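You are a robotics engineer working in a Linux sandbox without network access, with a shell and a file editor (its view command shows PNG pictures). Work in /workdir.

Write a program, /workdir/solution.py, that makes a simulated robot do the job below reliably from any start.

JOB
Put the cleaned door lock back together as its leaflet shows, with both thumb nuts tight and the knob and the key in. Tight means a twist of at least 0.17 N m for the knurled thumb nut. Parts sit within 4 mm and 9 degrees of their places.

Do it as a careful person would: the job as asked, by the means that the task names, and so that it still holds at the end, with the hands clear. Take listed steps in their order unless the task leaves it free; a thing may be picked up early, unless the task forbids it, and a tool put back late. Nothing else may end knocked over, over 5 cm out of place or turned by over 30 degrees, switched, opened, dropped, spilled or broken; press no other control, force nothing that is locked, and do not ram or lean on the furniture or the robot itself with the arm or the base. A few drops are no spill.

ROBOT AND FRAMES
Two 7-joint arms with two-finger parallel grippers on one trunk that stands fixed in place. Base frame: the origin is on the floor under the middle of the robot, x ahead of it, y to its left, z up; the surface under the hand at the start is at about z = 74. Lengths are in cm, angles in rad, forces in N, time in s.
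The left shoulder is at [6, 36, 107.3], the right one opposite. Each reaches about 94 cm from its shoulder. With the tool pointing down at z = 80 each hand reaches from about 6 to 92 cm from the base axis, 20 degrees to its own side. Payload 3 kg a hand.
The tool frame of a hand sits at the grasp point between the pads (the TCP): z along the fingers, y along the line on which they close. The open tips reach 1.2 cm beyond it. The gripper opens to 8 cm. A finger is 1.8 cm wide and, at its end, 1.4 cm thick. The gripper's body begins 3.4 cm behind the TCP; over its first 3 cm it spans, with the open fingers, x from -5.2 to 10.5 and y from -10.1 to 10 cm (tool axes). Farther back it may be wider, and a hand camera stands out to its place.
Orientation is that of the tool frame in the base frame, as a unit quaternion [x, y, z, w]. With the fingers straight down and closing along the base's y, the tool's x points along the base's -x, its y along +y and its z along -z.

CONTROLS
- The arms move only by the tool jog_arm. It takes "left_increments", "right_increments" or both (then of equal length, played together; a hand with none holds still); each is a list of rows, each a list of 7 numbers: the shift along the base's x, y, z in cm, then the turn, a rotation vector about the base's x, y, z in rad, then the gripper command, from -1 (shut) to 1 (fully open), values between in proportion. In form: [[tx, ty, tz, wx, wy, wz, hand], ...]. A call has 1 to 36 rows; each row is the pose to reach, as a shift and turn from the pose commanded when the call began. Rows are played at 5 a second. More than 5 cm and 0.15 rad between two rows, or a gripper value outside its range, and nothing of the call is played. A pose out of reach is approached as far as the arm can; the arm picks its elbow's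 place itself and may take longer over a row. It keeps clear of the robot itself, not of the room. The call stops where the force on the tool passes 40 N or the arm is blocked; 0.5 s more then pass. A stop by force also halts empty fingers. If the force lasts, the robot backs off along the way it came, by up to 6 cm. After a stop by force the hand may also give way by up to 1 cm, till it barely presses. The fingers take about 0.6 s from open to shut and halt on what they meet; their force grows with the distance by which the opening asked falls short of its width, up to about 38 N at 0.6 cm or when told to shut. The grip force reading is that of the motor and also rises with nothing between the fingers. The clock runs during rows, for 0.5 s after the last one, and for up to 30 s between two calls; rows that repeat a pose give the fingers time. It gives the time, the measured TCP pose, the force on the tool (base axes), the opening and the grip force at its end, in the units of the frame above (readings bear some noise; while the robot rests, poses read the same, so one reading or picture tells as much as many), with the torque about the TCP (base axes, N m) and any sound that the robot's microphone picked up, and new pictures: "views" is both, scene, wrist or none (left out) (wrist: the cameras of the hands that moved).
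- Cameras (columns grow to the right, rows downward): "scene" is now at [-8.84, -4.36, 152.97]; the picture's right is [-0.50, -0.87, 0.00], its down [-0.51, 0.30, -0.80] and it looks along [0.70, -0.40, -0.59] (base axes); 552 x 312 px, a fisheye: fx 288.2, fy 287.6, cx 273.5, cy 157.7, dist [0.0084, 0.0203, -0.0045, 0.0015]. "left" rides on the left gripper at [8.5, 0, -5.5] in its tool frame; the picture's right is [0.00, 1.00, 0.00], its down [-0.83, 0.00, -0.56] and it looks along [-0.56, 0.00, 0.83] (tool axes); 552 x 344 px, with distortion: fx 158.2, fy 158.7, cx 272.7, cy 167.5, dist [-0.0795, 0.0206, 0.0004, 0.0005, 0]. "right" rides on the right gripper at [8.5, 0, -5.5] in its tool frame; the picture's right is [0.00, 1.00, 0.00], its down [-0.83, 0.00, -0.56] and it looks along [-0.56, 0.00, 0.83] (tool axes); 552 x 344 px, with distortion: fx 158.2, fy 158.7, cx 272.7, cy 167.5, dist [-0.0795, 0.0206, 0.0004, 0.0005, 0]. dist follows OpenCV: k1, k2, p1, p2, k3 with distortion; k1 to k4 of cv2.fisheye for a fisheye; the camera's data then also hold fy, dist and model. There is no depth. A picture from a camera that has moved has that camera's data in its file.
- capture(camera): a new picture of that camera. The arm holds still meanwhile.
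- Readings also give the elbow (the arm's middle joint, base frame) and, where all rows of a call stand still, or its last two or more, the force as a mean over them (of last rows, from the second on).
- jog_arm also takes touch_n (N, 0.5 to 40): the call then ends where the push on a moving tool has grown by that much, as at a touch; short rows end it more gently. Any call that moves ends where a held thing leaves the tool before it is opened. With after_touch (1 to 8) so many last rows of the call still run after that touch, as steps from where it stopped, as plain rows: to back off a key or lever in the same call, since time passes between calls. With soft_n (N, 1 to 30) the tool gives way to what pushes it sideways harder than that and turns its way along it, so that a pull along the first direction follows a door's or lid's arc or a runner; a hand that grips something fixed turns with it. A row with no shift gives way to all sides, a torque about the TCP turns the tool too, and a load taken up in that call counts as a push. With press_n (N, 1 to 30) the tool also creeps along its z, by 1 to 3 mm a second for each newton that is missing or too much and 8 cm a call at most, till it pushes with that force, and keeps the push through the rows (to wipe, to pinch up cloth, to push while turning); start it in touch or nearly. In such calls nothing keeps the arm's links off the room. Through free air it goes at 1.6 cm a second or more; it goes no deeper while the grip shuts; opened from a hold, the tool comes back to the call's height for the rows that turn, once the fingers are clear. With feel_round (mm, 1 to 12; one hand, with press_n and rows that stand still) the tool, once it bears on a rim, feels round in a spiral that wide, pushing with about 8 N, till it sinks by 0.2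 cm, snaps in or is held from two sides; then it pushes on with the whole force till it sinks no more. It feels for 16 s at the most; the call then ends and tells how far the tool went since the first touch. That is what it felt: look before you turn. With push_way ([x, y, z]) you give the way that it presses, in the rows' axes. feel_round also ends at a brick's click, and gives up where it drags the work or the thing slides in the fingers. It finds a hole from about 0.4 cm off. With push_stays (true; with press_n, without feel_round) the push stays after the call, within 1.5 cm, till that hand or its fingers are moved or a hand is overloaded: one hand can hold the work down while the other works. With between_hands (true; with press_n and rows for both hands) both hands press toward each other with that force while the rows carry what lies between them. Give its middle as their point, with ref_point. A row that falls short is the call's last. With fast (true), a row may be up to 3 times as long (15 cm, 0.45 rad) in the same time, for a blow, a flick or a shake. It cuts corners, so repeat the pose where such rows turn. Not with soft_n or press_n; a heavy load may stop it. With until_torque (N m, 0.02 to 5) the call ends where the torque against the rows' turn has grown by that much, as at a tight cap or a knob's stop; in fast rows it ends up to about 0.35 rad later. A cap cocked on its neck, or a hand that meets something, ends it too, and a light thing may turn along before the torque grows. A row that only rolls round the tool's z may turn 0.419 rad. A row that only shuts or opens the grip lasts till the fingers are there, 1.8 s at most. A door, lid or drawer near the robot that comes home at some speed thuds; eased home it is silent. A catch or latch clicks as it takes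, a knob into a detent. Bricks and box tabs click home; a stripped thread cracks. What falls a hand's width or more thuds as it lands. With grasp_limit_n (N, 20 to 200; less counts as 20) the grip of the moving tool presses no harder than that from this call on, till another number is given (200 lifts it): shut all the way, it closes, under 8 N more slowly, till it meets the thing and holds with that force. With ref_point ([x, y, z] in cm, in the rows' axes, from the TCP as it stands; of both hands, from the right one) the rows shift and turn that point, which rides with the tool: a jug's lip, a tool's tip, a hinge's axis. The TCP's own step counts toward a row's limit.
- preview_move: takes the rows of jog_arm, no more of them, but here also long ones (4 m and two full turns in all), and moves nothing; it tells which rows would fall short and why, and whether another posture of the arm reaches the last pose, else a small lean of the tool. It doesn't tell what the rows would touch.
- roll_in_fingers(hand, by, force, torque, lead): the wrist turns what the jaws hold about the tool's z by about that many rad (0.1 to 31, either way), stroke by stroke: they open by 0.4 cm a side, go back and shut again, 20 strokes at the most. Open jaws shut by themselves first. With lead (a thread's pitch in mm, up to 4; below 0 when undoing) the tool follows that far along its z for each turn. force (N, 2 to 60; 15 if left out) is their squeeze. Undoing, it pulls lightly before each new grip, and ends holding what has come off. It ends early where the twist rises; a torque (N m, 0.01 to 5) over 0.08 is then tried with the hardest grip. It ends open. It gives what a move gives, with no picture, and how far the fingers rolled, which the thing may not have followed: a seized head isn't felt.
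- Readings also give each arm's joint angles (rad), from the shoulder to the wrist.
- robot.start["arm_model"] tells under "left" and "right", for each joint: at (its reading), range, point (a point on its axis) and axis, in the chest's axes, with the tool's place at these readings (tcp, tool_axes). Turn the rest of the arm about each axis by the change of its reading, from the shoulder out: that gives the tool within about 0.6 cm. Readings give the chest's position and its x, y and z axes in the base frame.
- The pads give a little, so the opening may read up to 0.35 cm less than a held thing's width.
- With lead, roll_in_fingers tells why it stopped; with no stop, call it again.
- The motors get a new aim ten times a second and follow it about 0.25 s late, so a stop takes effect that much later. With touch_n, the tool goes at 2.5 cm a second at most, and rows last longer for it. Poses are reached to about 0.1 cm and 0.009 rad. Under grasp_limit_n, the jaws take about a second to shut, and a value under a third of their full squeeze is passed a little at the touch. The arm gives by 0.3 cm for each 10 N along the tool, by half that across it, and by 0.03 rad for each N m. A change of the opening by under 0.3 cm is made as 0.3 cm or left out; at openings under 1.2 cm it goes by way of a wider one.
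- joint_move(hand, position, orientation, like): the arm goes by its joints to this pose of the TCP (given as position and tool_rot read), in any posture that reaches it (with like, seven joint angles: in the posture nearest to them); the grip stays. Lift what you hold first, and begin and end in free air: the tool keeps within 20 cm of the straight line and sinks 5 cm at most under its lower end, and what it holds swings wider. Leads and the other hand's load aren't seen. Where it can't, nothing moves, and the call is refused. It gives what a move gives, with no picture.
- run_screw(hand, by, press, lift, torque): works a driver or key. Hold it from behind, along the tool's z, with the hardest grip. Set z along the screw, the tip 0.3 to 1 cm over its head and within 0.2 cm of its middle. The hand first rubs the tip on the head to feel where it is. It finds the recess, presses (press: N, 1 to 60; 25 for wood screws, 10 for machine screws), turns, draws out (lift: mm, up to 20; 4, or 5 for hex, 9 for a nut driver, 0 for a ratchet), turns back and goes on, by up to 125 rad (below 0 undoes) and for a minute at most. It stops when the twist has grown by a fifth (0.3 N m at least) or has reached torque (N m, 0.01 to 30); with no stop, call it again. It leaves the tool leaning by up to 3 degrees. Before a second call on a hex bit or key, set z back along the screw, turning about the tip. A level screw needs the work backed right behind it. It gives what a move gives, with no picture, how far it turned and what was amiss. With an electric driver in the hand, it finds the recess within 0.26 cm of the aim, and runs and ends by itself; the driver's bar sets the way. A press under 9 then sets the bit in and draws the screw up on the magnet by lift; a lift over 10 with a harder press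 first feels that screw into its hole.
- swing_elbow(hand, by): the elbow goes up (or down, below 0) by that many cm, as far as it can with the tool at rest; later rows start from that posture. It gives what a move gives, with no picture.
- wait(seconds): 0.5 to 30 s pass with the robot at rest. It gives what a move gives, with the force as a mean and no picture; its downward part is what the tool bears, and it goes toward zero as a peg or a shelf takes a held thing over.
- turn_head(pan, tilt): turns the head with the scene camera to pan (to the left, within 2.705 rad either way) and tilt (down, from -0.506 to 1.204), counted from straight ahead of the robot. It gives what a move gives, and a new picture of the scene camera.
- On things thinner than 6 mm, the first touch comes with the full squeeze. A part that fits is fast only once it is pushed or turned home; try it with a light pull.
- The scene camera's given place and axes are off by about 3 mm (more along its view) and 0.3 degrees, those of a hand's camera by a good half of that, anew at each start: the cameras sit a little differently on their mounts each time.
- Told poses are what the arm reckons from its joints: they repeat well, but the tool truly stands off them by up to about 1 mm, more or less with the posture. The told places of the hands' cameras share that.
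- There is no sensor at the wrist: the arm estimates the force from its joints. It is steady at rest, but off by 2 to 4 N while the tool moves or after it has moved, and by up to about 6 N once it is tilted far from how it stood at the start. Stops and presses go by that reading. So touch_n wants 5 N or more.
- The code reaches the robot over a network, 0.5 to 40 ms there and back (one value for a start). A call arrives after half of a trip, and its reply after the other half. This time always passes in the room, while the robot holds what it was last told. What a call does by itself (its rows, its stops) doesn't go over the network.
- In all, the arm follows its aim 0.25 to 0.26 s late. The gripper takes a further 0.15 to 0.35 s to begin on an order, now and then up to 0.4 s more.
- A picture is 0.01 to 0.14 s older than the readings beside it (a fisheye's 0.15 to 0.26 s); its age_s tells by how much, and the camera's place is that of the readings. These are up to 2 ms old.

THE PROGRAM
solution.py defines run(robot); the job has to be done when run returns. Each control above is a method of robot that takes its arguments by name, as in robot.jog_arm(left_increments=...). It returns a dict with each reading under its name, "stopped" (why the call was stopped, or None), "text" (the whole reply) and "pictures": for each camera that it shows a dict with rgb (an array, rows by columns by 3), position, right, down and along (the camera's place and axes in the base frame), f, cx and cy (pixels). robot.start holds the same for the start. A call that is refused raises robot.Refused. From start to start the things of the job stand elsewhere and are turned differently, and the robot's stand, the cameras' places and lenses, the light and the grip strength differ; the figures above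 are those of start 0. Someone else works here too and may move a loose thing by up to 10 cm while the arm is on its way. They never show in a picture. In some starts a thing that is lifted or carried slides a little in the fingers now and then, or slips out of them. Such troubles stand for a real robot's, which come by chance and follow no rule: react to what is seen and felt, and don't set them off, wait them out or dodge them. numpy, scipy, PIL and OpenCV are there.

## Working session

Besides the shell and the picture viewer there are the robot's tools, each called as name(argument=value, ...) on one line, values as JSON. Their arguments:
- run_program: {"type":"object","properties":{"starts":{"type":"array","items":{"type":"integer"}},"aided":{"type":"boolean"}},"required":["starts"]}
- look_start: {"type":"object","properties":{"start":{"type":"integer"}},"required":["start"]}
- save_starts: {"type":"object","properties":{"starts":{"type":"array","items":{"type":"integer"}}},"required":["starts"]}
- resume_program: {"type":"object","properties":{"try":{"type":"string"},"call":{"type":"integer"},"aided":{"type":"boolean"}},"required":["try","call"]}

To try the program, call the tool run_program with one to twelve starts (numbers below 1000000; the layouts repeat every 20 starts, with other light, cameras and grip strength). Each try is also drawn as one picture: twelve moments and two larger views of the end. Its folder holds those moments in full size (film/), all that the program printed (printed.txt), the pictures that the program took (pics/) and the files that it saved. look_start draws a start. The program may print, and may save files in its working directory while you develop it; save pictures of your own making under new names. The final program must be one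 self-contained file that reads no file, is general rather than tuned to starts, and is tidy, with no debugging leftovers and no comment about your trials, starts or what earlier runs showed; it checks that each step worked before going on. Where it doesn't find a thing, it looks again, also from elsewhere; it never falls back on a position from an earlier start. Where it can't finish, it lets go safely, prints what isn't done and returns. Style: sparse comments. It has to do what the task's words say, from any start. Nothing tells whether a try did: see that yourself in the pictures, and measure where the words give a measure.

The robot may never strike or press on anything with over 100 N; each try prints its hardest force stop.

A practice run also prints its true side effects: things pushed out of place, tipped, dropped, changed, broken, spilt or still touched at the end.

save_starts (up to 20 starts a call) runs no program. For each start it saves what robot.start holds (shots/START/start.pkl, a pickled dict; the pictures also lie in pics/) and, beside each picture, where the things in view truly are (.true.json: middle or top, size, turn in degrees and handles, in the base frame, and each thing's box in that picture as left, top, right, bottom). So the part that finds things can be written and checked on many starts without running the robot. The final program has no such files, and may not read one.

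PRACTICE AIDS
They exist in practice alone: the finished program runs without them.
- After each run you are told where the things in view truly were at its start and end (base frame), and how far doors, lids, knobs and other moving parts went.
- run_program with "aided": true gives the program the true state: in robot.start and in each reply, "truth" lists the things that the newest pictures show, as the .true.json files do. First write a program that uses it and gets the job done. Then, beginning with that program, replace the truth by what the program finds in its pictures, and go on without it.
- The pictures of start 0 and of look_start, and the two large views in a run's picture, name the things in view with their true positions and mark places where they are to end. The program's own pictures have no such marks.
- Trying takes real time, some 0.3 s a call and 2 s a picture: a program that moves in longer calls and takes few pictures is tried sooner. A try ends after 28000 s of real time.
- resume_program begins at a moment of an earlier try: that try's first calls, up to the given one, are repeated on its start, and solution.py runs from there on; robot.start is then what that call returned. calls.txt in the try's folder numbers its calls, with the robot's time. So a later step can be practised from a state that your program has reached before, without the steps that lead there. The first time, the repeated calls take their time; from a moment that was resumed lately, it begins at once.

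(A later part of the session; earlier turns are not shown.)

```bash
cd /workdir && cat src/a_geometry.py src/d_arm.py
```

```text
"""Reassemble the door lock in the order of its leaflet. Lengths are in cm, poses are 4x4 matrices."""
import itertools
from dataclasses import dataclass, replace
from functools import cache, cached_property
from operator import itemgetter

import cv2
import numpy as np
from scipy import ndimage
from scipy.spatial import cKDTree
from scipy.spatial.transform import Rotation

X, Y, Z = np.eye(3)
rad = np.radians
SCORE = itemgetter(1)


class Trouble(Exception):
    """A step can't be carried out as planned."""


def unit(v):
    return v / (np.linalg.norm(v, axis=-1, keepdims=True) + 1e-12)


def turn(vector):
    return cv2.Rodrigues(np.asarray(vector, float))[0]


def rotvec(matrix):
    return Rotation.from_matrix(matrix[:3, :3]).as_rotvec()


def frame(origin=(0, 0, 0), axes=np.eye(3)):
    pose = np.eye(4)
    pose[:3, :3], pose[:3, 3] = axes, origin
    return pose


def inv(pose):
    return frame(-pose[:3, 3] @ pose[:3, :3], pose[:3, :3].T)


def apply(pose, points):
    return np.asarray(points, float) @ pose[:3, :3].T + pose[:3, 3]


def shifted(pose, by):
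    return frame(pose[:3, 3] + by, pose[:3, :3])


def twisted(pose, twist, about):
    axes = turn(twist[3:])
    return frame(about + twist[:3] + axes @ (pose[:3, 3] - about), axes @ pose[:3, :3])


def twist_between(a, b):
    return np.r_[b[:3, 3] - a[:3, 3], rotvec(b @ inv(a))]


def angle(a, b):
    return np.arccos(np.clip(unit(a) @ unit(b), -1, 1))


def aligning(a, b):
    """The shortest turn that takes direction a to b."""
    axis = np.cross(a, b)
    if np.linalg.norm(axis) < 1e-9:
        axis = np.cross(a, [0.6, 0.8, 0.1])
    return turn(unit(axis) * angle(a, b))


def tool_axes(yaw, pitch=0.0):
    """Fingers down, the camera facing the way of yaw; pitch raises the camera's side."""
    return turn(Z * yaw) @ turn(Y * pitch) @ np.diag([-1.0, 1, -1])


def box(x0, x1, y0, y1):
    return np.array([[x0, y0], [x1, y0], [x1, y1], [x0, y1]], float)


def disc(x, y, radius):
    return np.array([x, y, radius], float)


def mirrored(*half):
    return np.array([*half, *[(x, -y) for x, y in half[::-1]]], float)


def within(ring, x, y):
    if ring.ndim == 1:
        return np.hypot(x - ring[0], y - ring[1]) < ring[2]
    inside = False
    for (ax, ay), (bx, by) in zip(ring, np.roll(ring, -1, 0)):
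        if ay != by:
            inside = inside ^ (((ay > y) != (by > y)) & (x < (bx - ax) * (y - ay) / (by - ay) + ax))
    return inside


def line(a, b, spacing):
    count = max(2, int(np.linalg.norm(b - a) / spacing))
    return a + (np.arange(count)[:, None] + 0.5) / count * (b - a), np.tile(unit(b - a), (count, 1))


def circle(centre, u, v, spacing):
    count = max(8, int(2 * np.pi * np.linalg.norm(u) / spacing))
    a = np.arange(count)[:, None] * 2 * np.pi / count
    return centre + np.cos(a) * u + np.sin(a) * v, unit(np.cos(a) * v - np.sin(a) * u)


class Prism:
    """An outline with holes, extruded along one of the axes."""

    def __init__(self, low, high, *rings, axis=2):
        self.low, self.high, self.rings = low, high, rings
        self.order = [i for i in range(3) if i != axis] + [axis]
        self.back = np.argsort(self.order)

    def bounds(self):
        ring = self.rings[0]
        flat = ring if ring.ndim == 2 else ring[:2] + [[-ring[2]], [ring[2]]]
        return np.array([[*flat.min(0), self.low], [*flat.max(0), self.high]])[:, self.back]

    def holds(self, *xyz):
        x, y, z = (xyz[i] for i in self.order)
        inside = within(self.rings[0], x, y)
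        for hole in self.rings[1:]:
            inside = inside & ~within(hole, x, y)
        return inside & (z > self.low) & (z < self.high)

    def upright(self, x, y, spacing):
        return line(np.array([x, y, self.low]), np.array([x, y, self.high]), spacing)

    def creases(self, spacing):
        found = []
        for ring, z in itertools.product(self.rings, (self.low, self.high)):
            if ring.ndim == 1:
                found.append(circle(np.array([*ring[:2], z]), X * ring[2], Y * ring[2], spacing))
                continue
            corners = np.c_[ring, np.full(len(ring), z)]
            for before, a, b in zip(np.roll(corners, 1, 0), corners, np.roll(corners, -1, 0)):
                found.append(line(a, b, spacing))
                if z == self.low and angle(a - before, b - a) > 0.6:
                    found.append(self.upright(*a[:2], spacing))
        return [(p[:, self.back], t[:, self.back]) for p, t in found]

    def contours(self, eye, spacing):
        ring = self.rings[0]
        if ring.ndim == 2:
            return []
        dx, dy = eye[self.order][:2] - ring[:2]
        if np.hypot(dx, dy) <= ring[2]:
            return []
        sides = np.arctan2(dy, dx) + np.arccos(ring[2] / np.hypot(dx, dy)) * np.array([1, -1])
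        found = [self.upright(ring[0] + ring[2] * np.cos(a), ring[1] + ring[2] * np.sin(a), spacing) for a in sides]
        return [(p[:, self.back], t[:, self.back]) for p, t in found]


class Ball:
    def __init__(self, centre, radii):
        self.centre, self.radii = np.array(centre, float), np.array(radii, float)

    def bounds(self):
        return np.array([self.centre - self.radii, self.centre + self.radii])

    def holds(self, *xyz):
        return sum(((v - c) / r) ** 2 for v, c, r in zip(xyz, self.centre, self.radii)) < 1

    def creases(self, spacing):
        return []

    def contours(self, eye, spacing):
        eye = (eye - self.centre) / self.radii
        u = unit(np.cross(eye, [0.6, 0.8, 0.1])) * np.sqrt(1 - 1 / (eye @ eye))
        points, tangents = circle(eye / (eye @ eye), u, np.cross(unit(eye), u), spacing / self.radii.max())
        return [(self.centre + points * self.radii, unit(tangents * self.radii))]


class Shape:
    """A union of solids, which tells its visible edges and what it hides. It has its colour between the heights painted."""

    def __init__(self, *solids, spacing=0.08, cell=0.04, painted=(-np.inf, np.inf)):
        self.solids, self.spacing, self.cell, self.painted = solids, spacing, cell, painted
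        bounds = np.vstack([solid.bounds() for solid in solids])
        self.low, self.high = bounds.min(0), bounds.max(0)
        self.corners = np.array(list(itertools.product(*zip(self.low, self.high))))
        self.centre, self.radius = (self.low + self.high) / 2, np.linalg.norm(self.high - self.low) / 2
        self.origin = self.low - 2.5 * cell

    def holds(self, x, y, z):
        return np.any(np.broadcast_arrays(*[solid.holds(x, y, z) for solid in self.solids]), axis=0)

    def paints(self, points):
        return np.digitize(points[:, 2], self.painted) == 1

    @cached_property
    def filled(self):
        return self.holds(*np.ix_(*[np.arange(a, b + 3 * self.cell, self.cell) for a, b in zip(self.origin, self.high)]))

    @cached_property
    def core(self):
        return ndimage.binary_erosion(self.filled)

    @cached_property
    def shell(self):
        return self.origin + self.cell * np.argwhere(self.filled & ~self.core)

    @cached_property
    def skin(self):
        points = np.random.default_rng(0).permutation(self.shell)
        return points[np.sort(np.unique(np.floor(points / (2.5 * self.spacing)), axis=0, return_index=True)[1])]

    @cached_property
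    def probes(self):
        """A few points of the skin, from the centre; their normals; and whether there is room in front of them."""
        points, around = self.skin[:160], np.array(list(itertools.product((-2, 0, 2), repeat=3)))
        cells = np.rint((points - self.origin) / self.cell).astype(int)
        normals = unit(-1.0 * self.filled[tuple((cells[:, None] + around).transpose(2, 0, 1))] @ around)
        return points - self.centre, normals, self.tree.query(points + 0.55 * normals)[0] > 0.45

    @cached_property
    def tree(self):
        return cKDTree(self.skin)

    @cached_property
    def creases(self):
        found = [piece for solid in self.solids for piece in solid.creases(self.spacing)]
        points, tangents = (np.vstack(column) for column in zip(*found))
        u = unit(np.cross(tangents, np.where(np.abs(tangents[:, 2:]) > 0.9, X, Z)))
        around = [self.holds(*(points + 0.02 * (np.cos(a) * u + np.sin(a) * np.cross(tangents, u))).T)
                  for a in (np.arange(12) + 0.5) * np.pi / 6]
        keep = ~np.isin(np.sum(around, 0), (0, 6, 12))
        return points[keep], tangents[keep]

    def hides(self, points, eye):
        rays = unit(eye - points) + 1e-9
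        a, b = (self.low - points) / rays, (self.high - points) / rays
        enter, leave = np.maximum(np.minimum(a, b).max(1), self.cell), np.maximum(a, b).min(1)
        leave = np.minimum(leave, np.linalg.norm(eye - points, axis=1))
        hidden, met = np.zeros(len(points), bool), np.flatnonzero(leave > enter)
        if len(met):
            count = int(np.clip((leave - enter)[met].max() / (2 * self.cell), 8, 70))
            along = enter[met, None] + (leave - enter)[met, None] * (np.arange(count) + 0.5) / count
            cells = np.rint((points[met, None] + along[..., None] * rays[met, None] - self.origin) / self.cell)
            hidden[met] = self.core[tuple(cells.astype(int).transpose(2, 0, 1))].any(1)
        return hidden

    def edges(self, eye):
        found = [self.creases] + [piece for solid in self.solids for piece in solid.contours(eye, self.spacing)]
        points, tangents = (np.vstack(column) for column in zip(*found))
        seen = ~self.hides(points, eye)
        return points[seen], tangents[seen]


def hand_boxes(opening):
    """The hand as boxes (low corner, high corner) in the tool frame; the first six are the fingers."""
    half = opening / 2
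    finger = [((-0.9, half, -0.6), (0.9, half + 1.4, 1.2)), ((-1.0, half, -1.3), (1.0, half + 1.9, -0.6)),
              ((-1.05, half, -3.4), (1.05, half + 2.65, -1.3))]
    other = [((a[0], -b[1], a[2]), (b[0], -a[1], b[2])) for a, b in finger]
    return np.array(finger + other + [
        ((-2.2, -10.2, -4.5), (2.2, 10.2, -3.4)), ((-3.0, -10.4, -10.0), (3.0, 10.4, -4.5)),
        ((-5.3, -1.9, -8.5), (-2.7, 1.9, -4.4)), ((2.7, -1.0, -10.0), (7.5, 1.0, -6.5)),
        ((-5.5, -5.5, -28.0), (5.5, 5.5, -10.0)), ((7.4, -1.9, -9.0), (11.0, 1.9, -4.6))])


@cache
def hand_points():
    """Points over the shut hand, piece by piece."""
    def faces(low, high, spacing):
        lines = [np.linspace(a, b, int(np.ceil((b - a) / spacing)) + 1) for a, b in zip(low, high)]
        points = np.stack(np.meshgrid(*lines), -1).reshape(-1, 3)
        return points[np.any(points == high, 1) | np.any(points[:, :2] == low[:2], 1)]

    boxes = hand_boxes(1e-6)
    return dict(corners=np.array([(x, y, 1.2) for x in (-0.9, 0.9) for y in (-1.4, -1e-6, 1e-6, 1.4)]),
                tips=np.vstack([faces(*b, 0.36) for b in boxes[[0, 3]]]),
                body=np.vstack([faces(*b, max(1, 0.2 * (b[1, 2] - b[0, 2]))) for b in boxes[6:]]),
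                fingers=np.vstack([faces(*b, 0.55) for b in boxes[[1, 2, 4, 5]]]))


def lowest_of_hand(tools, openings):
    """The height of the hand's lowest point, for many poses."""
    up, boxes = tools[..., 2, :3], hand_boxes(0)
    lowest = up @ boxes.mean(1).T - np.abs(up) @ (boxes[:, 1] - boxes[:, 0]).T / 2
    lowest[..., :6] -= np.abs(up[..., 1:2]) * openings[:, None] / 2
    return tools[..., 2, 3] + lowest.min(-1)


WORK_SPOT = (45, -5, 74.9)
CAMERA, TIPS = np.array([8.5, 0, -5.5]), 1.3


def camera_at(point, yaw, pitch=0.0):
    """The tool pose that puts the hand's camera at a point."""
    axes = tool_axes(yaw, pitch)
    return frame(point - axes @ CAMERA, axes)


class Arm:
    """One arm with its hand camera. Its poses are in the board's frame, which it takes to lie at origin."""

    def __init__(self, robot, side):
        self.robot, self.side = robot, side
        self.outward = 1 if side == "left" else -1
        model = robot.start["arm_model"][side]
        chest = frame(robot.start["chest position"], np.array(robot.start["chest axes"]).T)
        self.zero, self.limits = np.array(model["at"]), np.array(model["range"])
        self.pivots, self.axes = apply(chest, model["point"]), unit(np.array(model["axis"]) @ chest[:3, :3].T)
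        self.zero_pose = chest @ frame(model["tcp"], Rotation.from_matrix(np.array(model["tool_axes"]).T).as_matrix())
        self.mount, self.origin, self.calibrated = np.eye(4), frame(WORK_SPOT), False
        self.read(robot.start)
        self.commanded, self.opening = self.told, 8.0

    @property
    def pose(self):
        return inv(self.origin) @ self.told

    @property
    def aim(self):
        return inv(self.origin) @ self.commanded

    def read(self, reply):
        def own(name):
            return np.array(reply[f"{self.side}_{name}"])

        self.told = frame(own("position"), Rotation.from_quat(own("tool_rot")).as_matrix())
        self.joints, self.width = own("joint angles"), float(own("width"))
        self.force, self.torque = own("contact_force"), own("ft_torque")
        return reply

    def chain(self, joints):
        """The tool's pose, and each joint's pivot and axis."""
        moved, pivots, axes = np.eye(4), [], []
        for pivot, axis, by in zip(self.pivots, self.axes, joints - self.zero):
            pivots.append(apply(moved, pivot))
            axes.append(moved[:3, :3] @ axis)
            spin = turn(axis * by)
            moved = moved @ frame(pivot - spin @ pivot, spin)
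        return moved @ self.zero_pose, np.array(pivots), np.array(axes)

    def solve(self, pose, joints):
        """Joint angles for a pose, with the third joint left as it is."""
        joints, free = np.array(joints, float), [0, 1, 3, 4, 5, 6]
        for _ in range(25):
            at, pivots, axes = self.chain(joints)
            error = np.r_[(pose[:3, 3] - at[:3, 3]) / 30, cv2.Rodrigues(pose[:3, :3] @ at[:3, :3].T)[0].ravel()]
            if np.abs(error).max() < 1e-3:
                joints[6] = (joints[6] - self.limits[6].mean() + np.pi) % (2 * np.pi) - np.pi + self.limits[6].mean()
                return joints
            jacobian = np.c_[np.cross(axes, at[:3, 3] - pivots) / 30, axes][free]
            step = np.linalg.solve(jacobian @ jacobian.T + 1e-4 * np.eye(6), jacobian @ error)
            joints[free] += step * min(1, 0.6 / np.abs(step).max())
        return None

    def posture(self, pose, caution=1.0):
        """A posture clear of the joints' ends, with the elbow up and not out toward the room."""
        pose = self.origin @ pose
        to = pose[:3, 3] - self.pivots[0]
        heading = np.arctan2(to[1], to[0]) * self.axes[0, 2]
        guess = np.array([heading, 0.4, 0, 2.2, 0, 0.6, 0])
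        guess[6] = rotvec(inv(self.chain(guess)[0]) @ pose)[2]
        for swing in (0, 0.3, -0.3, 0.6, -0.6, 0.9, -0.9):
            guess[2] = swing
            joints = self.solve(pose, guess)
            if joints is None:
                if swing == 0:
                    return None
                continue
            margin = np.minimum(joints - self.limits[:, 0], self.limits[:, 1] - joints)
            elbow_out = (self.chain(joints)[1][3, 1] - self.pivots[0, 1]) * self.outward
            if np.all(margin + 0.1 * (1 - caution) > [0.1, 0.1, 0.1, 0.015, 0.1, 0.1, 0.25]) and elbow_out < 3.5:
                return joints
        return None

    def order(self, control, **arguments):
        try:
            return getattr(self.robot, control)(**arguments)
        except self.robot.Refused as refusal:
            raise Trouble(f"the {self.side} arm refuses: {refusal}") from None

    def swing_to(self, pose):
        joints, pose = self.posture(pose, 0), self.origin @ pose
        if joints is None:
            raise Trouble(f"the {self.side} arm can't reach that far")
        reply = self.read(self.order("joint_move", hand=self.side, position=pose[:3, 3].tolist(), like=joints.tolist(),
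                                     orientation=Rotation.from_matrix(pose[:3, :3]).as_quat().tolist()))
        self.commanded = self.told if reply["stopped"] else pose
        if reply["stopped"]:
            raise Trouble(f"the {self.side} arm was stopped: {reply['stopped']}")

    def straighten(self, clear):
        """Takes out, above a height, the twist that the upper arm has gathered. A folded arm bears less of it."""
        for height in (clear + 6, clear + 3, clear + 1.3):
            raised = shifted(self.aim, Z * max(0, height - self.aim[2, 3]))
            joints = self.posture(raised, 0)
            if joints is not None:
                twisted_too_far = abs(joints[2] - self.joints[2]) > (0.3 if joints[3] > 2.8 else 0.8)
                if twisted_too_far and not self.move(raised, 4.5, rest=0):
                    self.swing_to(raised)
                return

    def off(self, pose):
        """How far the tool is from a pose, a tenth of a radian counting as a centimetre."""
        return np.linalg.norm(twist_between(self.pose, pose) * np.repeat([1, 10], 3))

    def follow(self, poses, **options):
        """Goes through the poses, a fifth of a second each; tells why it stopped on the way, if it did."""
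        while poses:
            bridge = self.line_to(poses[0], 4.6)[:-1]
            way = (bridge + poses)[:24]
            rows = [[*twist_between(self.commanded, self.origin @ pose).tolist(), self.opening / 4 - 1] for pose in way]
            reply = self.read(self.order("jog_arm", **{f"{self.side}_increments": rows}, **options))
            short, done = "out of reach" in reply["text"], len(way)
            self.commanded = self.told if reply["stopped"] or short else self.origin @ way[-1]
            if short:
                done -= np.argmin([self.off(pose) for pose in way[::-1]])
            if reply["stopped"] or self.off(way[done - 1]) > 2.8:
                return (reply["stopped"] or "out of reach").split(";")[0]
            poses = poses[max(1, done - len(bridge)):]
        return None

    def line_to(self, pose, step=3.0, start=None):
        start = self.aim if start is None else start
        twist = twist_between(start, pose)
        count = int(np.ceil(max(np.linalg.norm(twist[:3]) / step, np.linalg.norm(twist[3:]) / 0.14, 0.5)))
        return [twisted(start, twist * (i + 1) / count, start[:3, 3]) for i in range(count)]

    def way_to(self, goal, step):
        """Poses from here to the goal, much as turning each joint evenly would give them."""
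        joints = next((found for found in (self.posture(goal, caution) for caution in (1, 0)) if found is not None), None)
        if joints is None:
            raise Trouble(f"the {self.side} arm can't reach that far")
        count = max(np.linalg.norm((goal - self.aim)[:3, 3]) / step, np.abs(joints - self.joints).max() / 0.1)
        shares = np.linspace(0, 1, int(count) + 2)
        way = [inv(self.origin) @ self.chain(self.joints + share * (joints - self.joints))[0] for share in shares]
        first, last = twist_between(way[0], self.aim), twist_between(way[-1], goal)
        return [twisted(pose, first + share * (last - first), pose[:3, 3]) for share, pose in zip(shares, way)]

    def move(self, pose, step=3.0, rest=1, **options):
        return self.follow(self.line_to(pose, step) + [pose] * rest, **options)

    def settle(self, pose, within=0.035):
        """Goes to the pose and takes out what friction leaves of the way."""
        self.move(pose, step=1.5)
        for _ in range(3):
            if self.off(pose) > 0.8:
                raise Trouble(f"the {self.side} hand doesn't get to its place")
            error = twist_between(self.pose, pose)
            if np.linalg.norm(error[:2]) < within and abs(error[2]) < 0.1 and np.linalg.norm(error[3:]) < within / 7:
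                break
            self.move(twisted(self.aim, 0.8 * np.clip(error, -0.15, 0.15), self.aim[:3, 3]))

    def set_opening(self, opening):
        self.opening = float(np.clip(opening, 0, 8))
        return self.follow([self.aim] * 3)

    def roll(self, **options):
        reply = self.read(self.order("roll_in_fingers", hand=self.side, **options))
        self.commanded, self.opening = self.told, self.width
        return reply["stopped"], reply["fingers rolled"]

    def look(self):
        return View(self.order("capture", camera=self.side)["pictures"][self.side], self)
```

```bash
cd /workdir && cat src/h_fitter.py
```

```text
# Doubts about a held part, in the tool's axes.
IN_FINGERS = np.array([0.03, 0.01, 0.003, 0.002, 0.004, 0.002])
ROUND_IN_FINGERS = {COVER: np.array([0.03, 0.01, 0.003, 0.004, 0.004, 0.015]),
                    KEY: np.array([0.03, 0.01, 0.003, 0.01, 0.004, 0.02]),
                    KNOB_STEM: np.array([0.02, 0.02, 0.03, 0.015, 0.01, 0.03])}
SLIDING = np.array([0.03, 0.01, 0.2, 0.003, 0.1, 0.003])
ALONG_TABLE = np.array([0.1, 0.1, 1e-5, 1e-5, 1e-5, 0.01])
PADS = 0.35 * Z

# Where to try a part that doesn't go in: how far ahead and aside of the hand's camera, and how many degrees turned.
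TRIES = [(0, 0, 0), (0.1, 0, 0), (-0.1, 0, 0), (0, 0.09, 0), (0, -0.09, 0), (0.2, 0, 0), (-0.2, 0, 0)]
BOLT_TRIES = [(0, 0, 0), (0, 0.1, 0), (0, -0.1, 0), (0.15, 0, 0), (-0.15, 0, 0), (0, 0.2, 0), (0, -0.2, 0)]
FELT_TRIES = [(0, 0, 0), (0, 0, 0), (0, 0, 1.2), (0, 0, -1.2)]
FELT_IN = (COVER, KEY, KNOB)

# The studs' lead in mm, the turn in rad that takes a nut down, and one that shows that it hasn't caught.
LEAD, THREAD, SPINNING = 1.0, 35, 60


def plumb(tool):
    """The tool's axes, in its own frame, pitched so that z points down."""
    return turn(Y * np.arctan2(-tool[2, 0], -tool[2, 2]))


class Fitter(Worker):
    """Picks the parts up and puts them in. gripped is the held part's pose in the tool frame, in_hand the same as last seen."""

    def __init__(self, robot):
        super().__init__(robot)
        self.planner = Planner(self.scene, self.right, self.left)
        self.gripped = self.lifted = None

    def grip(self, move):
        self.use(move.arm)
        arm, part, grip = move.arm, move.part, move.grip
        self.travel(move.pose @ grip.tool @ frame(-2.2 * Z), move.opening)
        play = ALONG_TABLE / (10 if part.shape is SPRING else 1)
        pose, support = fit(part.shape, move.pose, [arm.look()], play, others=self.scene.blockers(part))
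        part.sure = False
        if support < 0.15 or part.apart(pose, move.pose) > 0.5:
            raise Trouble(f"the {part.name} isn't where it was")
        tool = pose @ grip.tool
        arm.settle(tool @ frame(-2.2 * Z), 0.08)
        bias = np.clip((arm.aim - arm.pose)[:3, 3], -0.15, 0.15) * [1, 1, 0]
        way = [shifted(tool @ frame(-back * Z), bias) for back in (1.8, 1.5, 1.2, 0.95, 0.75, 0.55, 0.4, 0.25, 0.12, 0)]
        arm.follow(way, touch_n=7)
        if np.abs((inv(tool) @ arm.pose)[:3, 3]).max() > 0.35:
            raise Trouble(f"the fingers didn't get down to the {part.name}")
        arm.set_opening(0)
        if not -0.45 < arm.width - grip.width < 0.3 or arm.width < 0.2:
            raise Trouble(f"the grip on the {part.name} failed")
        self.gripped = self.in_hand = frame((inv(arm.pose) @ tool)[:3, 3] * [1, 0, 1]) @ inv(grip.holding)

    def step(self, tool, step, force=7):
        """Goes straight to a pose or to a touch on the way, with the part still in the fingers; tells whether it touched."""
        stop = self.arm.move(tool, step, touch_n=force)
        if self.arm.width < 0.2 or "left the tool" in (stop or ""):
            raise Trouble(f"the {self.held.name} slipped out")
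        return bool(stop)

    def lift(self, part):
        self.held, part.rolled = part, 0.0
        sunk = -self.scene.heights(part).gap(apply(part.pose, part.shape.skin), 0.3)
        if self.step(shifted(self.arm.aim, Z * max(1.6, sunk + 0.3)), 0.3, 15):
            raise Trouble(f"the {part.name} is caught")
        self.lifted = self.arm.aim
        self.check_hold()

    def in_fingers(self, view, shape, guess, play=None, reaches=(3, 2, 1.5, 1.5)):
        """Fits the held part, or a piece of it, in a view; returns its pose in the tool frame and the support for that."""
        tool = view.tool
        play = ROUND_IN_FINGERS.get(shape, IN_FINGERS) if play is None else play
        whole = [] if shape is self.held.shape else [(self.held.shape, tool @ guess)]
        pose, support = fit(shape, tool @ guess, [view], play, tool[:3, :3] @ plumb(tool), whole, reaches, apply(inv(guess), PADS))
        return inv(tool) @ pose, support

    def turned(self, degrees):
        return twisted(self.gripped, np.r_[0, 0, 0, rad(degrees)], PADS)

    def check_hold(self, over_lock=False):
        """Finds the held part in a new picture, which it returns. Against the dark lock, thin parts are hard to make out."""
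        part, shape, view = self.held, self.held.shape, self.arm.look()
        if shape is KNOB and not over_lock:
            self.square_up(view)
        yaws = (0, 2, -2, 4, -4) if shape is COVER else (0,)
        self.in_hand, support = max((self.in_fingers(view, shape, self.turned(Z * yaw)) for yaw in yaws), key=SCORE)
        slides = [shifted(self.gripped, down * plumb(view.tool)[:, 2]) for down in (0, 0.5)]
        slides += [self.turned(Y * pitch) for pitch in (10, -10, 22, -22)]
        slid, better = max((self.in_fingers(view, shape, slide, SLIDING, (6, 4, 3, 2, 1.5, 1.5)) for slide in slides), key=SCORE)
        margin = 0.22 if shape is SPRING or part.tall and over_lock else 0.12
        if better > max(support, 0.23) + margin and part.apart(slid, self.gripped) > 0.35:
            pivot = np.linalg.norm(twist_between(self.gripped, slid)[3:])
            self.gripped = self.in_hand = slid
            if pivot > rad(16) or shape in (NUT, SPRING):
                raise Trouble(f"the {part.name} has slid in the fingers")
        elif max(support, better) < 0.18:
            raise Trouble(f"the {part.name} is not in the fingers as it was taken")
        return view

    def square_up(self, view):
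        """Finds the lean and heading of the held knob's spindle, as its ball may turn in the fingers."""
        guesses = [self.turned((roll, pitch, 0)) @ frame(axes=turn(Z * rad(spin)))
                   for roll in (0, 3, -3, 6, -6, 9, -9) for pitch in (0, 6, -6, 12, -12) for spin in (0, 22, -22, 45)]
        fits = [self.in_fingers(view, KNOB_STEM, guess, reaches=(2.5, 1.5, 1.5)) for guess in guesses]
        pose, support = max(fits, key=lambda found: found[1] - 0.1 * self.held.apart(found[0], self.gripped))
        if support > max(0.5, fits[0][1] + 0.14):
            self.gripped = pose

    def check_case(self, view):
        """Follows the case in a view past the held part."""
        scene, part = self.scene, self.held
        others = scene.things(part)[1:] + [(part.shape, view.tool @ self.in_hand)]
        lock, support = fit(CASE, scene.lock, [view], ALONG_TABLE / 5, others=others, reaches=(2.5, 1.5, 1.5))
        if support < 0.3 and part.shape is not COVER:
            lock, support = fit(CASE, scene.lock, [view], LEVEL, others=others, reaches=(8, 5, 3, 2, 1.5))
        if support > 0.25:
            scene.move_lock(lock)
        elif part.shape is not COVER:
            self.case_lost = True
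            raise Trouble("the case isn't where it was")

    def target(self, part):
        """A part's place, suited to how its neighbours lie."""
        scene = self.scene
        place, follower = scene.place(part), scene.named("follower")
        if part.shape is KNOB:
            return place @ frame(axes=turn(Z * twist_between(place, follower.nearest(follower.pose, place))[5] / 2))
        return place

    def insert(self, part, in_lock):
        """Sets the held part in at its place in the lock or in its holder."""
        arm, shape = self.arm, part.shape
        depth = 0.35 + (part.entry - part.place[2, 3] if in_lock else HOLDERS.high[2] - part.stand[2, 3])
        seat, leeway = {NUT: (0.37, 0.85), SPRING: (-0.12, 0.42)}.get(shape, (-0.12, 0.9 if part.tall else 0.35))

        def tool_at(height, ahead=0, aside=0, yaw=0, along=0):
            place = self.target(part) if in_lock else part.stand
            tool = place @ frame((along, 0, height), turn(Z * rad(yaw))) @ inv(self.in_hand)
            return shifted(tool, unit(np.cross(tool[:3, 1], -Z)) * ahead + tool[:3, 1] * aside)

        def aim():
            view = self.check_hold(over_lock=True)
            if in_lock:
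                self.check_case(view)

        tries = FELT_TRIES if shape in FELT_IN else BOLT_TRIES if shape in (DEAD_BOLT, LATCH) else TRIES
        short = -0.45 * (shape is SPRING)
        for attempt, offset in enumerate(tries):
            if attempt and part.tall:
                self.travel(self.lifted)
                self.check_hold()
            if not attempt or part.tall:
                self.travel(tool_at(max(depth + 0.7, 3.2), along=short))
                aim()
                self.step(tool_at(depth, along=short), 0.3)
            aim()
            arm.settle(tool_at(depth, *offset, along=short))
            above = arm.aim
            if shape is SPRING:
                # With one end brought against the case's wall, the other is clear of the latch.
                arm.follow([shifted(above, self.scene.lock[:3, 0] * (along - short)) for along in (-0.2, 0, 0.15, 0.28, 0.28, 0.15, 0.07)])
            if self.lower(part, tool_at(seat)[2, 3], leeway - seat):
                return
            if shape is SPRING:
                self.step(shifted(arm.aim, 2.5 * Z), 0.4, 20)
                break
            self.step(shifted(arm.aim, Z * (above - arm.aim)[2, 3]), 0.4, 20)
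        raise Trouble(f"the {part.name} doesn't go in")

    def lower(self, part, floor, leeway):
        """Lowers the tool toward a height, feeling for the way past edges; tells whether it came within leeway of it."""
        arm = self.arm
        for _ in range(4):
            self.step(shifted(arm.aim, Z * (floor - arm.aim[2, 3])), 0.09, 9)
            if arm.pose[2, 3] < floor + leeway:
                if part.shape is COVER:
                    self.rock(floor - 0.2)
                return True
            if part.shape is KNOB and self.turn_in() or part.shape in FELT_IN and self.feel_in():
                continue
            break
        return False

    def feel_in(self):
        """Rubs the held part round on what it bears on; tells whether it sank."""
        arm, level = self.arm, self.arm.pose[2, 3]
        arm.follow([arm.aim] * 2, press_n=8, feel_round=6, push_way=[0, 0, -1])
        arm.commanded = arm.told
        return arm.pose[2, 3] < level - 0.15

    def turn_in(self):
        """If the knob's spindle stands on the follower, turns it to and fro till it sinks; tells whether it did."""
        arm, heights = self.arm, self.scene.heights(self.held)
        start, tip = arm.aim, (arm.pose @ self.in_hand)[:3, 3]
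        if not 1.3 < tip[2] < 2.9 or np.linalg.norm((tip - self.scene.place(self.held)[:3, 3])[:2]) > 1:
            return False
        for by in (0, 12, -12, -24, 24, 36, -36, -46, 46, 0):
            tool = twisted(start, np.r_[-0.3 * Z, Z * rad(by)], tip)
            if heights.room(tool, arm.width, 0.1) > 0:
                arm.move(tool)
                if arm.pose[2, 3] < start[2, 3] - 0.15:
                    return True
        return False

    def rock(self, floor):
        """Presses the cover down and turns it a little each way, so that no corner stays on the rim."""
        arm = self.arm
        pressed, middle = shifted(arm.aim, Z * (floor - arm.aim[2, 3])), self.scene.lock[:3, 3]
        phases = np.linspace(0, 2 * np.pi, 17)
        twists = np.c_[0.12 * np.sin(2 * phases), 0.12 * np.sin(3 * phases), np.outer(rad(1.5) * np.sin(phases), [0, 0, 0, 1])]
        arm.follow([twisted(pressed, twist, middle) for twist in twists])

    def set_down(self, goal):
        tool = goal @ inv(self.in_hand)
        self.travel(shifted(tool, 1.2 * Z))
        self.step(tool, 0.1, 6)

    def let_go(self, part, slack):
        arm = self.arm
        part.pose, self.held = arm.pose @ self.in_hand, None
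        arm.set_opening(max(1.5, arm.width + 0.1 + 2 * slack))
        arm.move(arm.aim @ frame(-2.5 * Z), step=0.5, rest=0)

    def tighten(self, nut):
        """Runs the nut between the fingers down its stud till it resists for good, and turns it tight; tells whether it is."""
        self.held, resisted = None, False
        for _ in range(10):
            stop, rolled = self.arm.roll(by=30, torque=0.25 if nut.rolled < 0.85 * THREAD else 0.15, lead=LEAD)
            nut.rolled += rolled
            if stop and "torque" not in stop or nut.rolled > SPINNING and rolled > 11:
                return False
            if stop and resisted and rolled < 0.4 or nut.rolled > 1.3 * THREAD and rolled < 11:
                return self.bear_down(nut)
            resisted = bool(stop)
        return False

    def bear_down(self, nut, stroke=1.3):
        """Turns the nut on with the fingertips pressed on its top, which twists it harder than the jaws can.

        Tells whether it did so with the nut down on the cover.
        """
        arm = self.arm
        arm.move(shifted(arm.aim, 2.2 * Z), 0.5)
        under = frame(np.r_[arm.pose[:2, 3], nut.place[2, 3]])
        under, _ = fit(NUT, under, [arm.look()], ALONG_TABLE, others=self.scene.blockers(nut))
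        back = turn(Z * min(0, arm.limits[6, 1] - 0.2 - stroke - arm.joints[6]))
        top = frame(apply(under, Z * (NUT.high[2] + TIPS)), aligning(arm.aim[:3, 2], -Z) @ arm.aim[:3, :3] @ back)
        arm.set_opening(1.3)
        arm.settle(shifted(top, 0.8 * Z))
        done = not arm.move(shifted(arm.aim, -1.9 * Z), 0.25) and arm.pose[2, 3] < top[2, 3] + 0.2 and arm.force[2] > 14
        done = done and not arm.move(arm.aim @ frame(axes=turn(Z * stroke)))
        arm.move(shifted(arm.aim, Z * (top[2, 3] + 0.8 - arm.aim[2, 3])), 0.5, rest=0)
        self.in_hand = inv(arm.pose) @ under
        return done

    def verify(self, part):
        """Looks whether the part sits in its place, and how the others do."""
        scene = self.scene
        views = self.look_round(apply(scene.place(part), part.shape.centre), apply(scene.lock, CASE.corners), [])
        self.case_lost = not scene.follow_lock(views)
        for other in scene.parts:
            if other.fitted and (other.tall or not scene.named("cover").fitted):
                pose, support, seated = scene.seating(other, views)
                other.pose, other.fitted = pose if seated else other.pose, seated or not other.tall
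        pose, support, seated = scene.seating(part, views)
        part.pose = pose if support > 0.25 else part.pose
        return seated

    def carry_out(self, move):
        part = move.part
        on_stud = 0 < part.rolled < SPINNING and np.abs((move.pose - self.scene.place(part))[:3, 3] / [0.4, 0.4, 0.9]).max() < 1
        self.grip(move)
        part.astray = move.goal is None
        if not on_stud:
            self.lift(part)
        if move.goal is None:
            if not on_stud:
                self.insert(part, True)
            fast = part.shape is not NUT or self.tighten(part)
            self.let_go(part, 0.22 + 0.6 * (part.entry > 2.3))
            part.fitted = self.verify(part) and fast
        elif move.goal is part.stand:
            self.insert(part, False)
            self.let_go(part, 0.8)
        else:
            self.set_down(move.goal)
            self.let_go(part, 0.5)

    def put_back(self, part):
        part.pose = self.arm.pose @ self.in_hand
        if part.tall and part.pose[2, 2] > 0.5:
            try:
                self.insert(part, False)
                return self.let_go(part, 0.8)
            except Trouble as trouble:
                print(trouble)
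        if self.arm.width > 0.2:
            self.set_down(self.planner.putting_down(part, self.in_hand, self.arm))
            self.let_go(part, 0.6)

    def recover(self):
        """Lays down what the hand still holds, and gets the hand clear."""
        arm, part = self.arm, self.held
        for _ in range(2):
            if self.held is not None:
                arm.set_opening(0)
            if self.held is not None and arm.width > 0.2:
                try:
                    self.put_back(part)
                except Trouble as trouble:
                    print(trouble)
        if self.held is not None:
            pose = arm.pose @ self.in_hand
            if arm.width > 0.2:
                arm.move(shifted(arm.aim, -Z * (pose[2, 3] + 2)), 0.3, touch_n=6)
            part.pose, part.astray, self.held = shifted(pose, -Z * pose[2, 3]), True, None
        if arm.aim[2, 3] < TALLEST or arm.opening == 0:
            arm.set_opening(max(arm.opening, arm.width + 0.6 * (arm.width > 0.2)))
            arm.move(arm.aim @ frame(-2.5 * Z), step=0.5)

    def advance(self, part):
        """Does the next thing that brings a part nearer to its place."""
        if not self.right.calibrated:
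            self.begin()
        if self.case_lost:
            self.survey()
        for other in self.scene.loose:
            if not other.sure and (other.astray or other is part):
                self.find(other)
        if part.astray and part.shape is not NUT and self.scene.sits(part, part.pose):
            part.fitted = True
            return
        move = self.planner.next_move(part)
        if not move.part.sure:
            return self.find(move.part)
        try:
            self.carry_out(move)
        except Trouble:
            self.planner.distrust(move)
            raise

    def install(self, part):
        for _ in range(14):
            try:
                self.advance(part)
            except (Trouble, ValueError) as trouble:
                print(trouble)
                part.sure = False
                self.recover()
            if part.fitted:
                return
        raise Trouble(f"giving up on the {part.name}")

    def withdraw(self):
        for _ in range(2):
            try:
                return self.park(self.arm)
            except Trouble as trouble:
                print(trouble)


def run(robot):
    fitter = Fitter(robot)
    scene = fitter.scene
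    try:
        for _ in range(len(scene.parts) + 2):
            if scene.loose:
                fitter.install(scene.loose[0])
    except Trouble as trouble:
        print(trouble)
    fitter.withdraw()
    print(f"Not done: {', '.join(part.name for part in scene.loose)}." if scene.loose else "The lock is together.")
```

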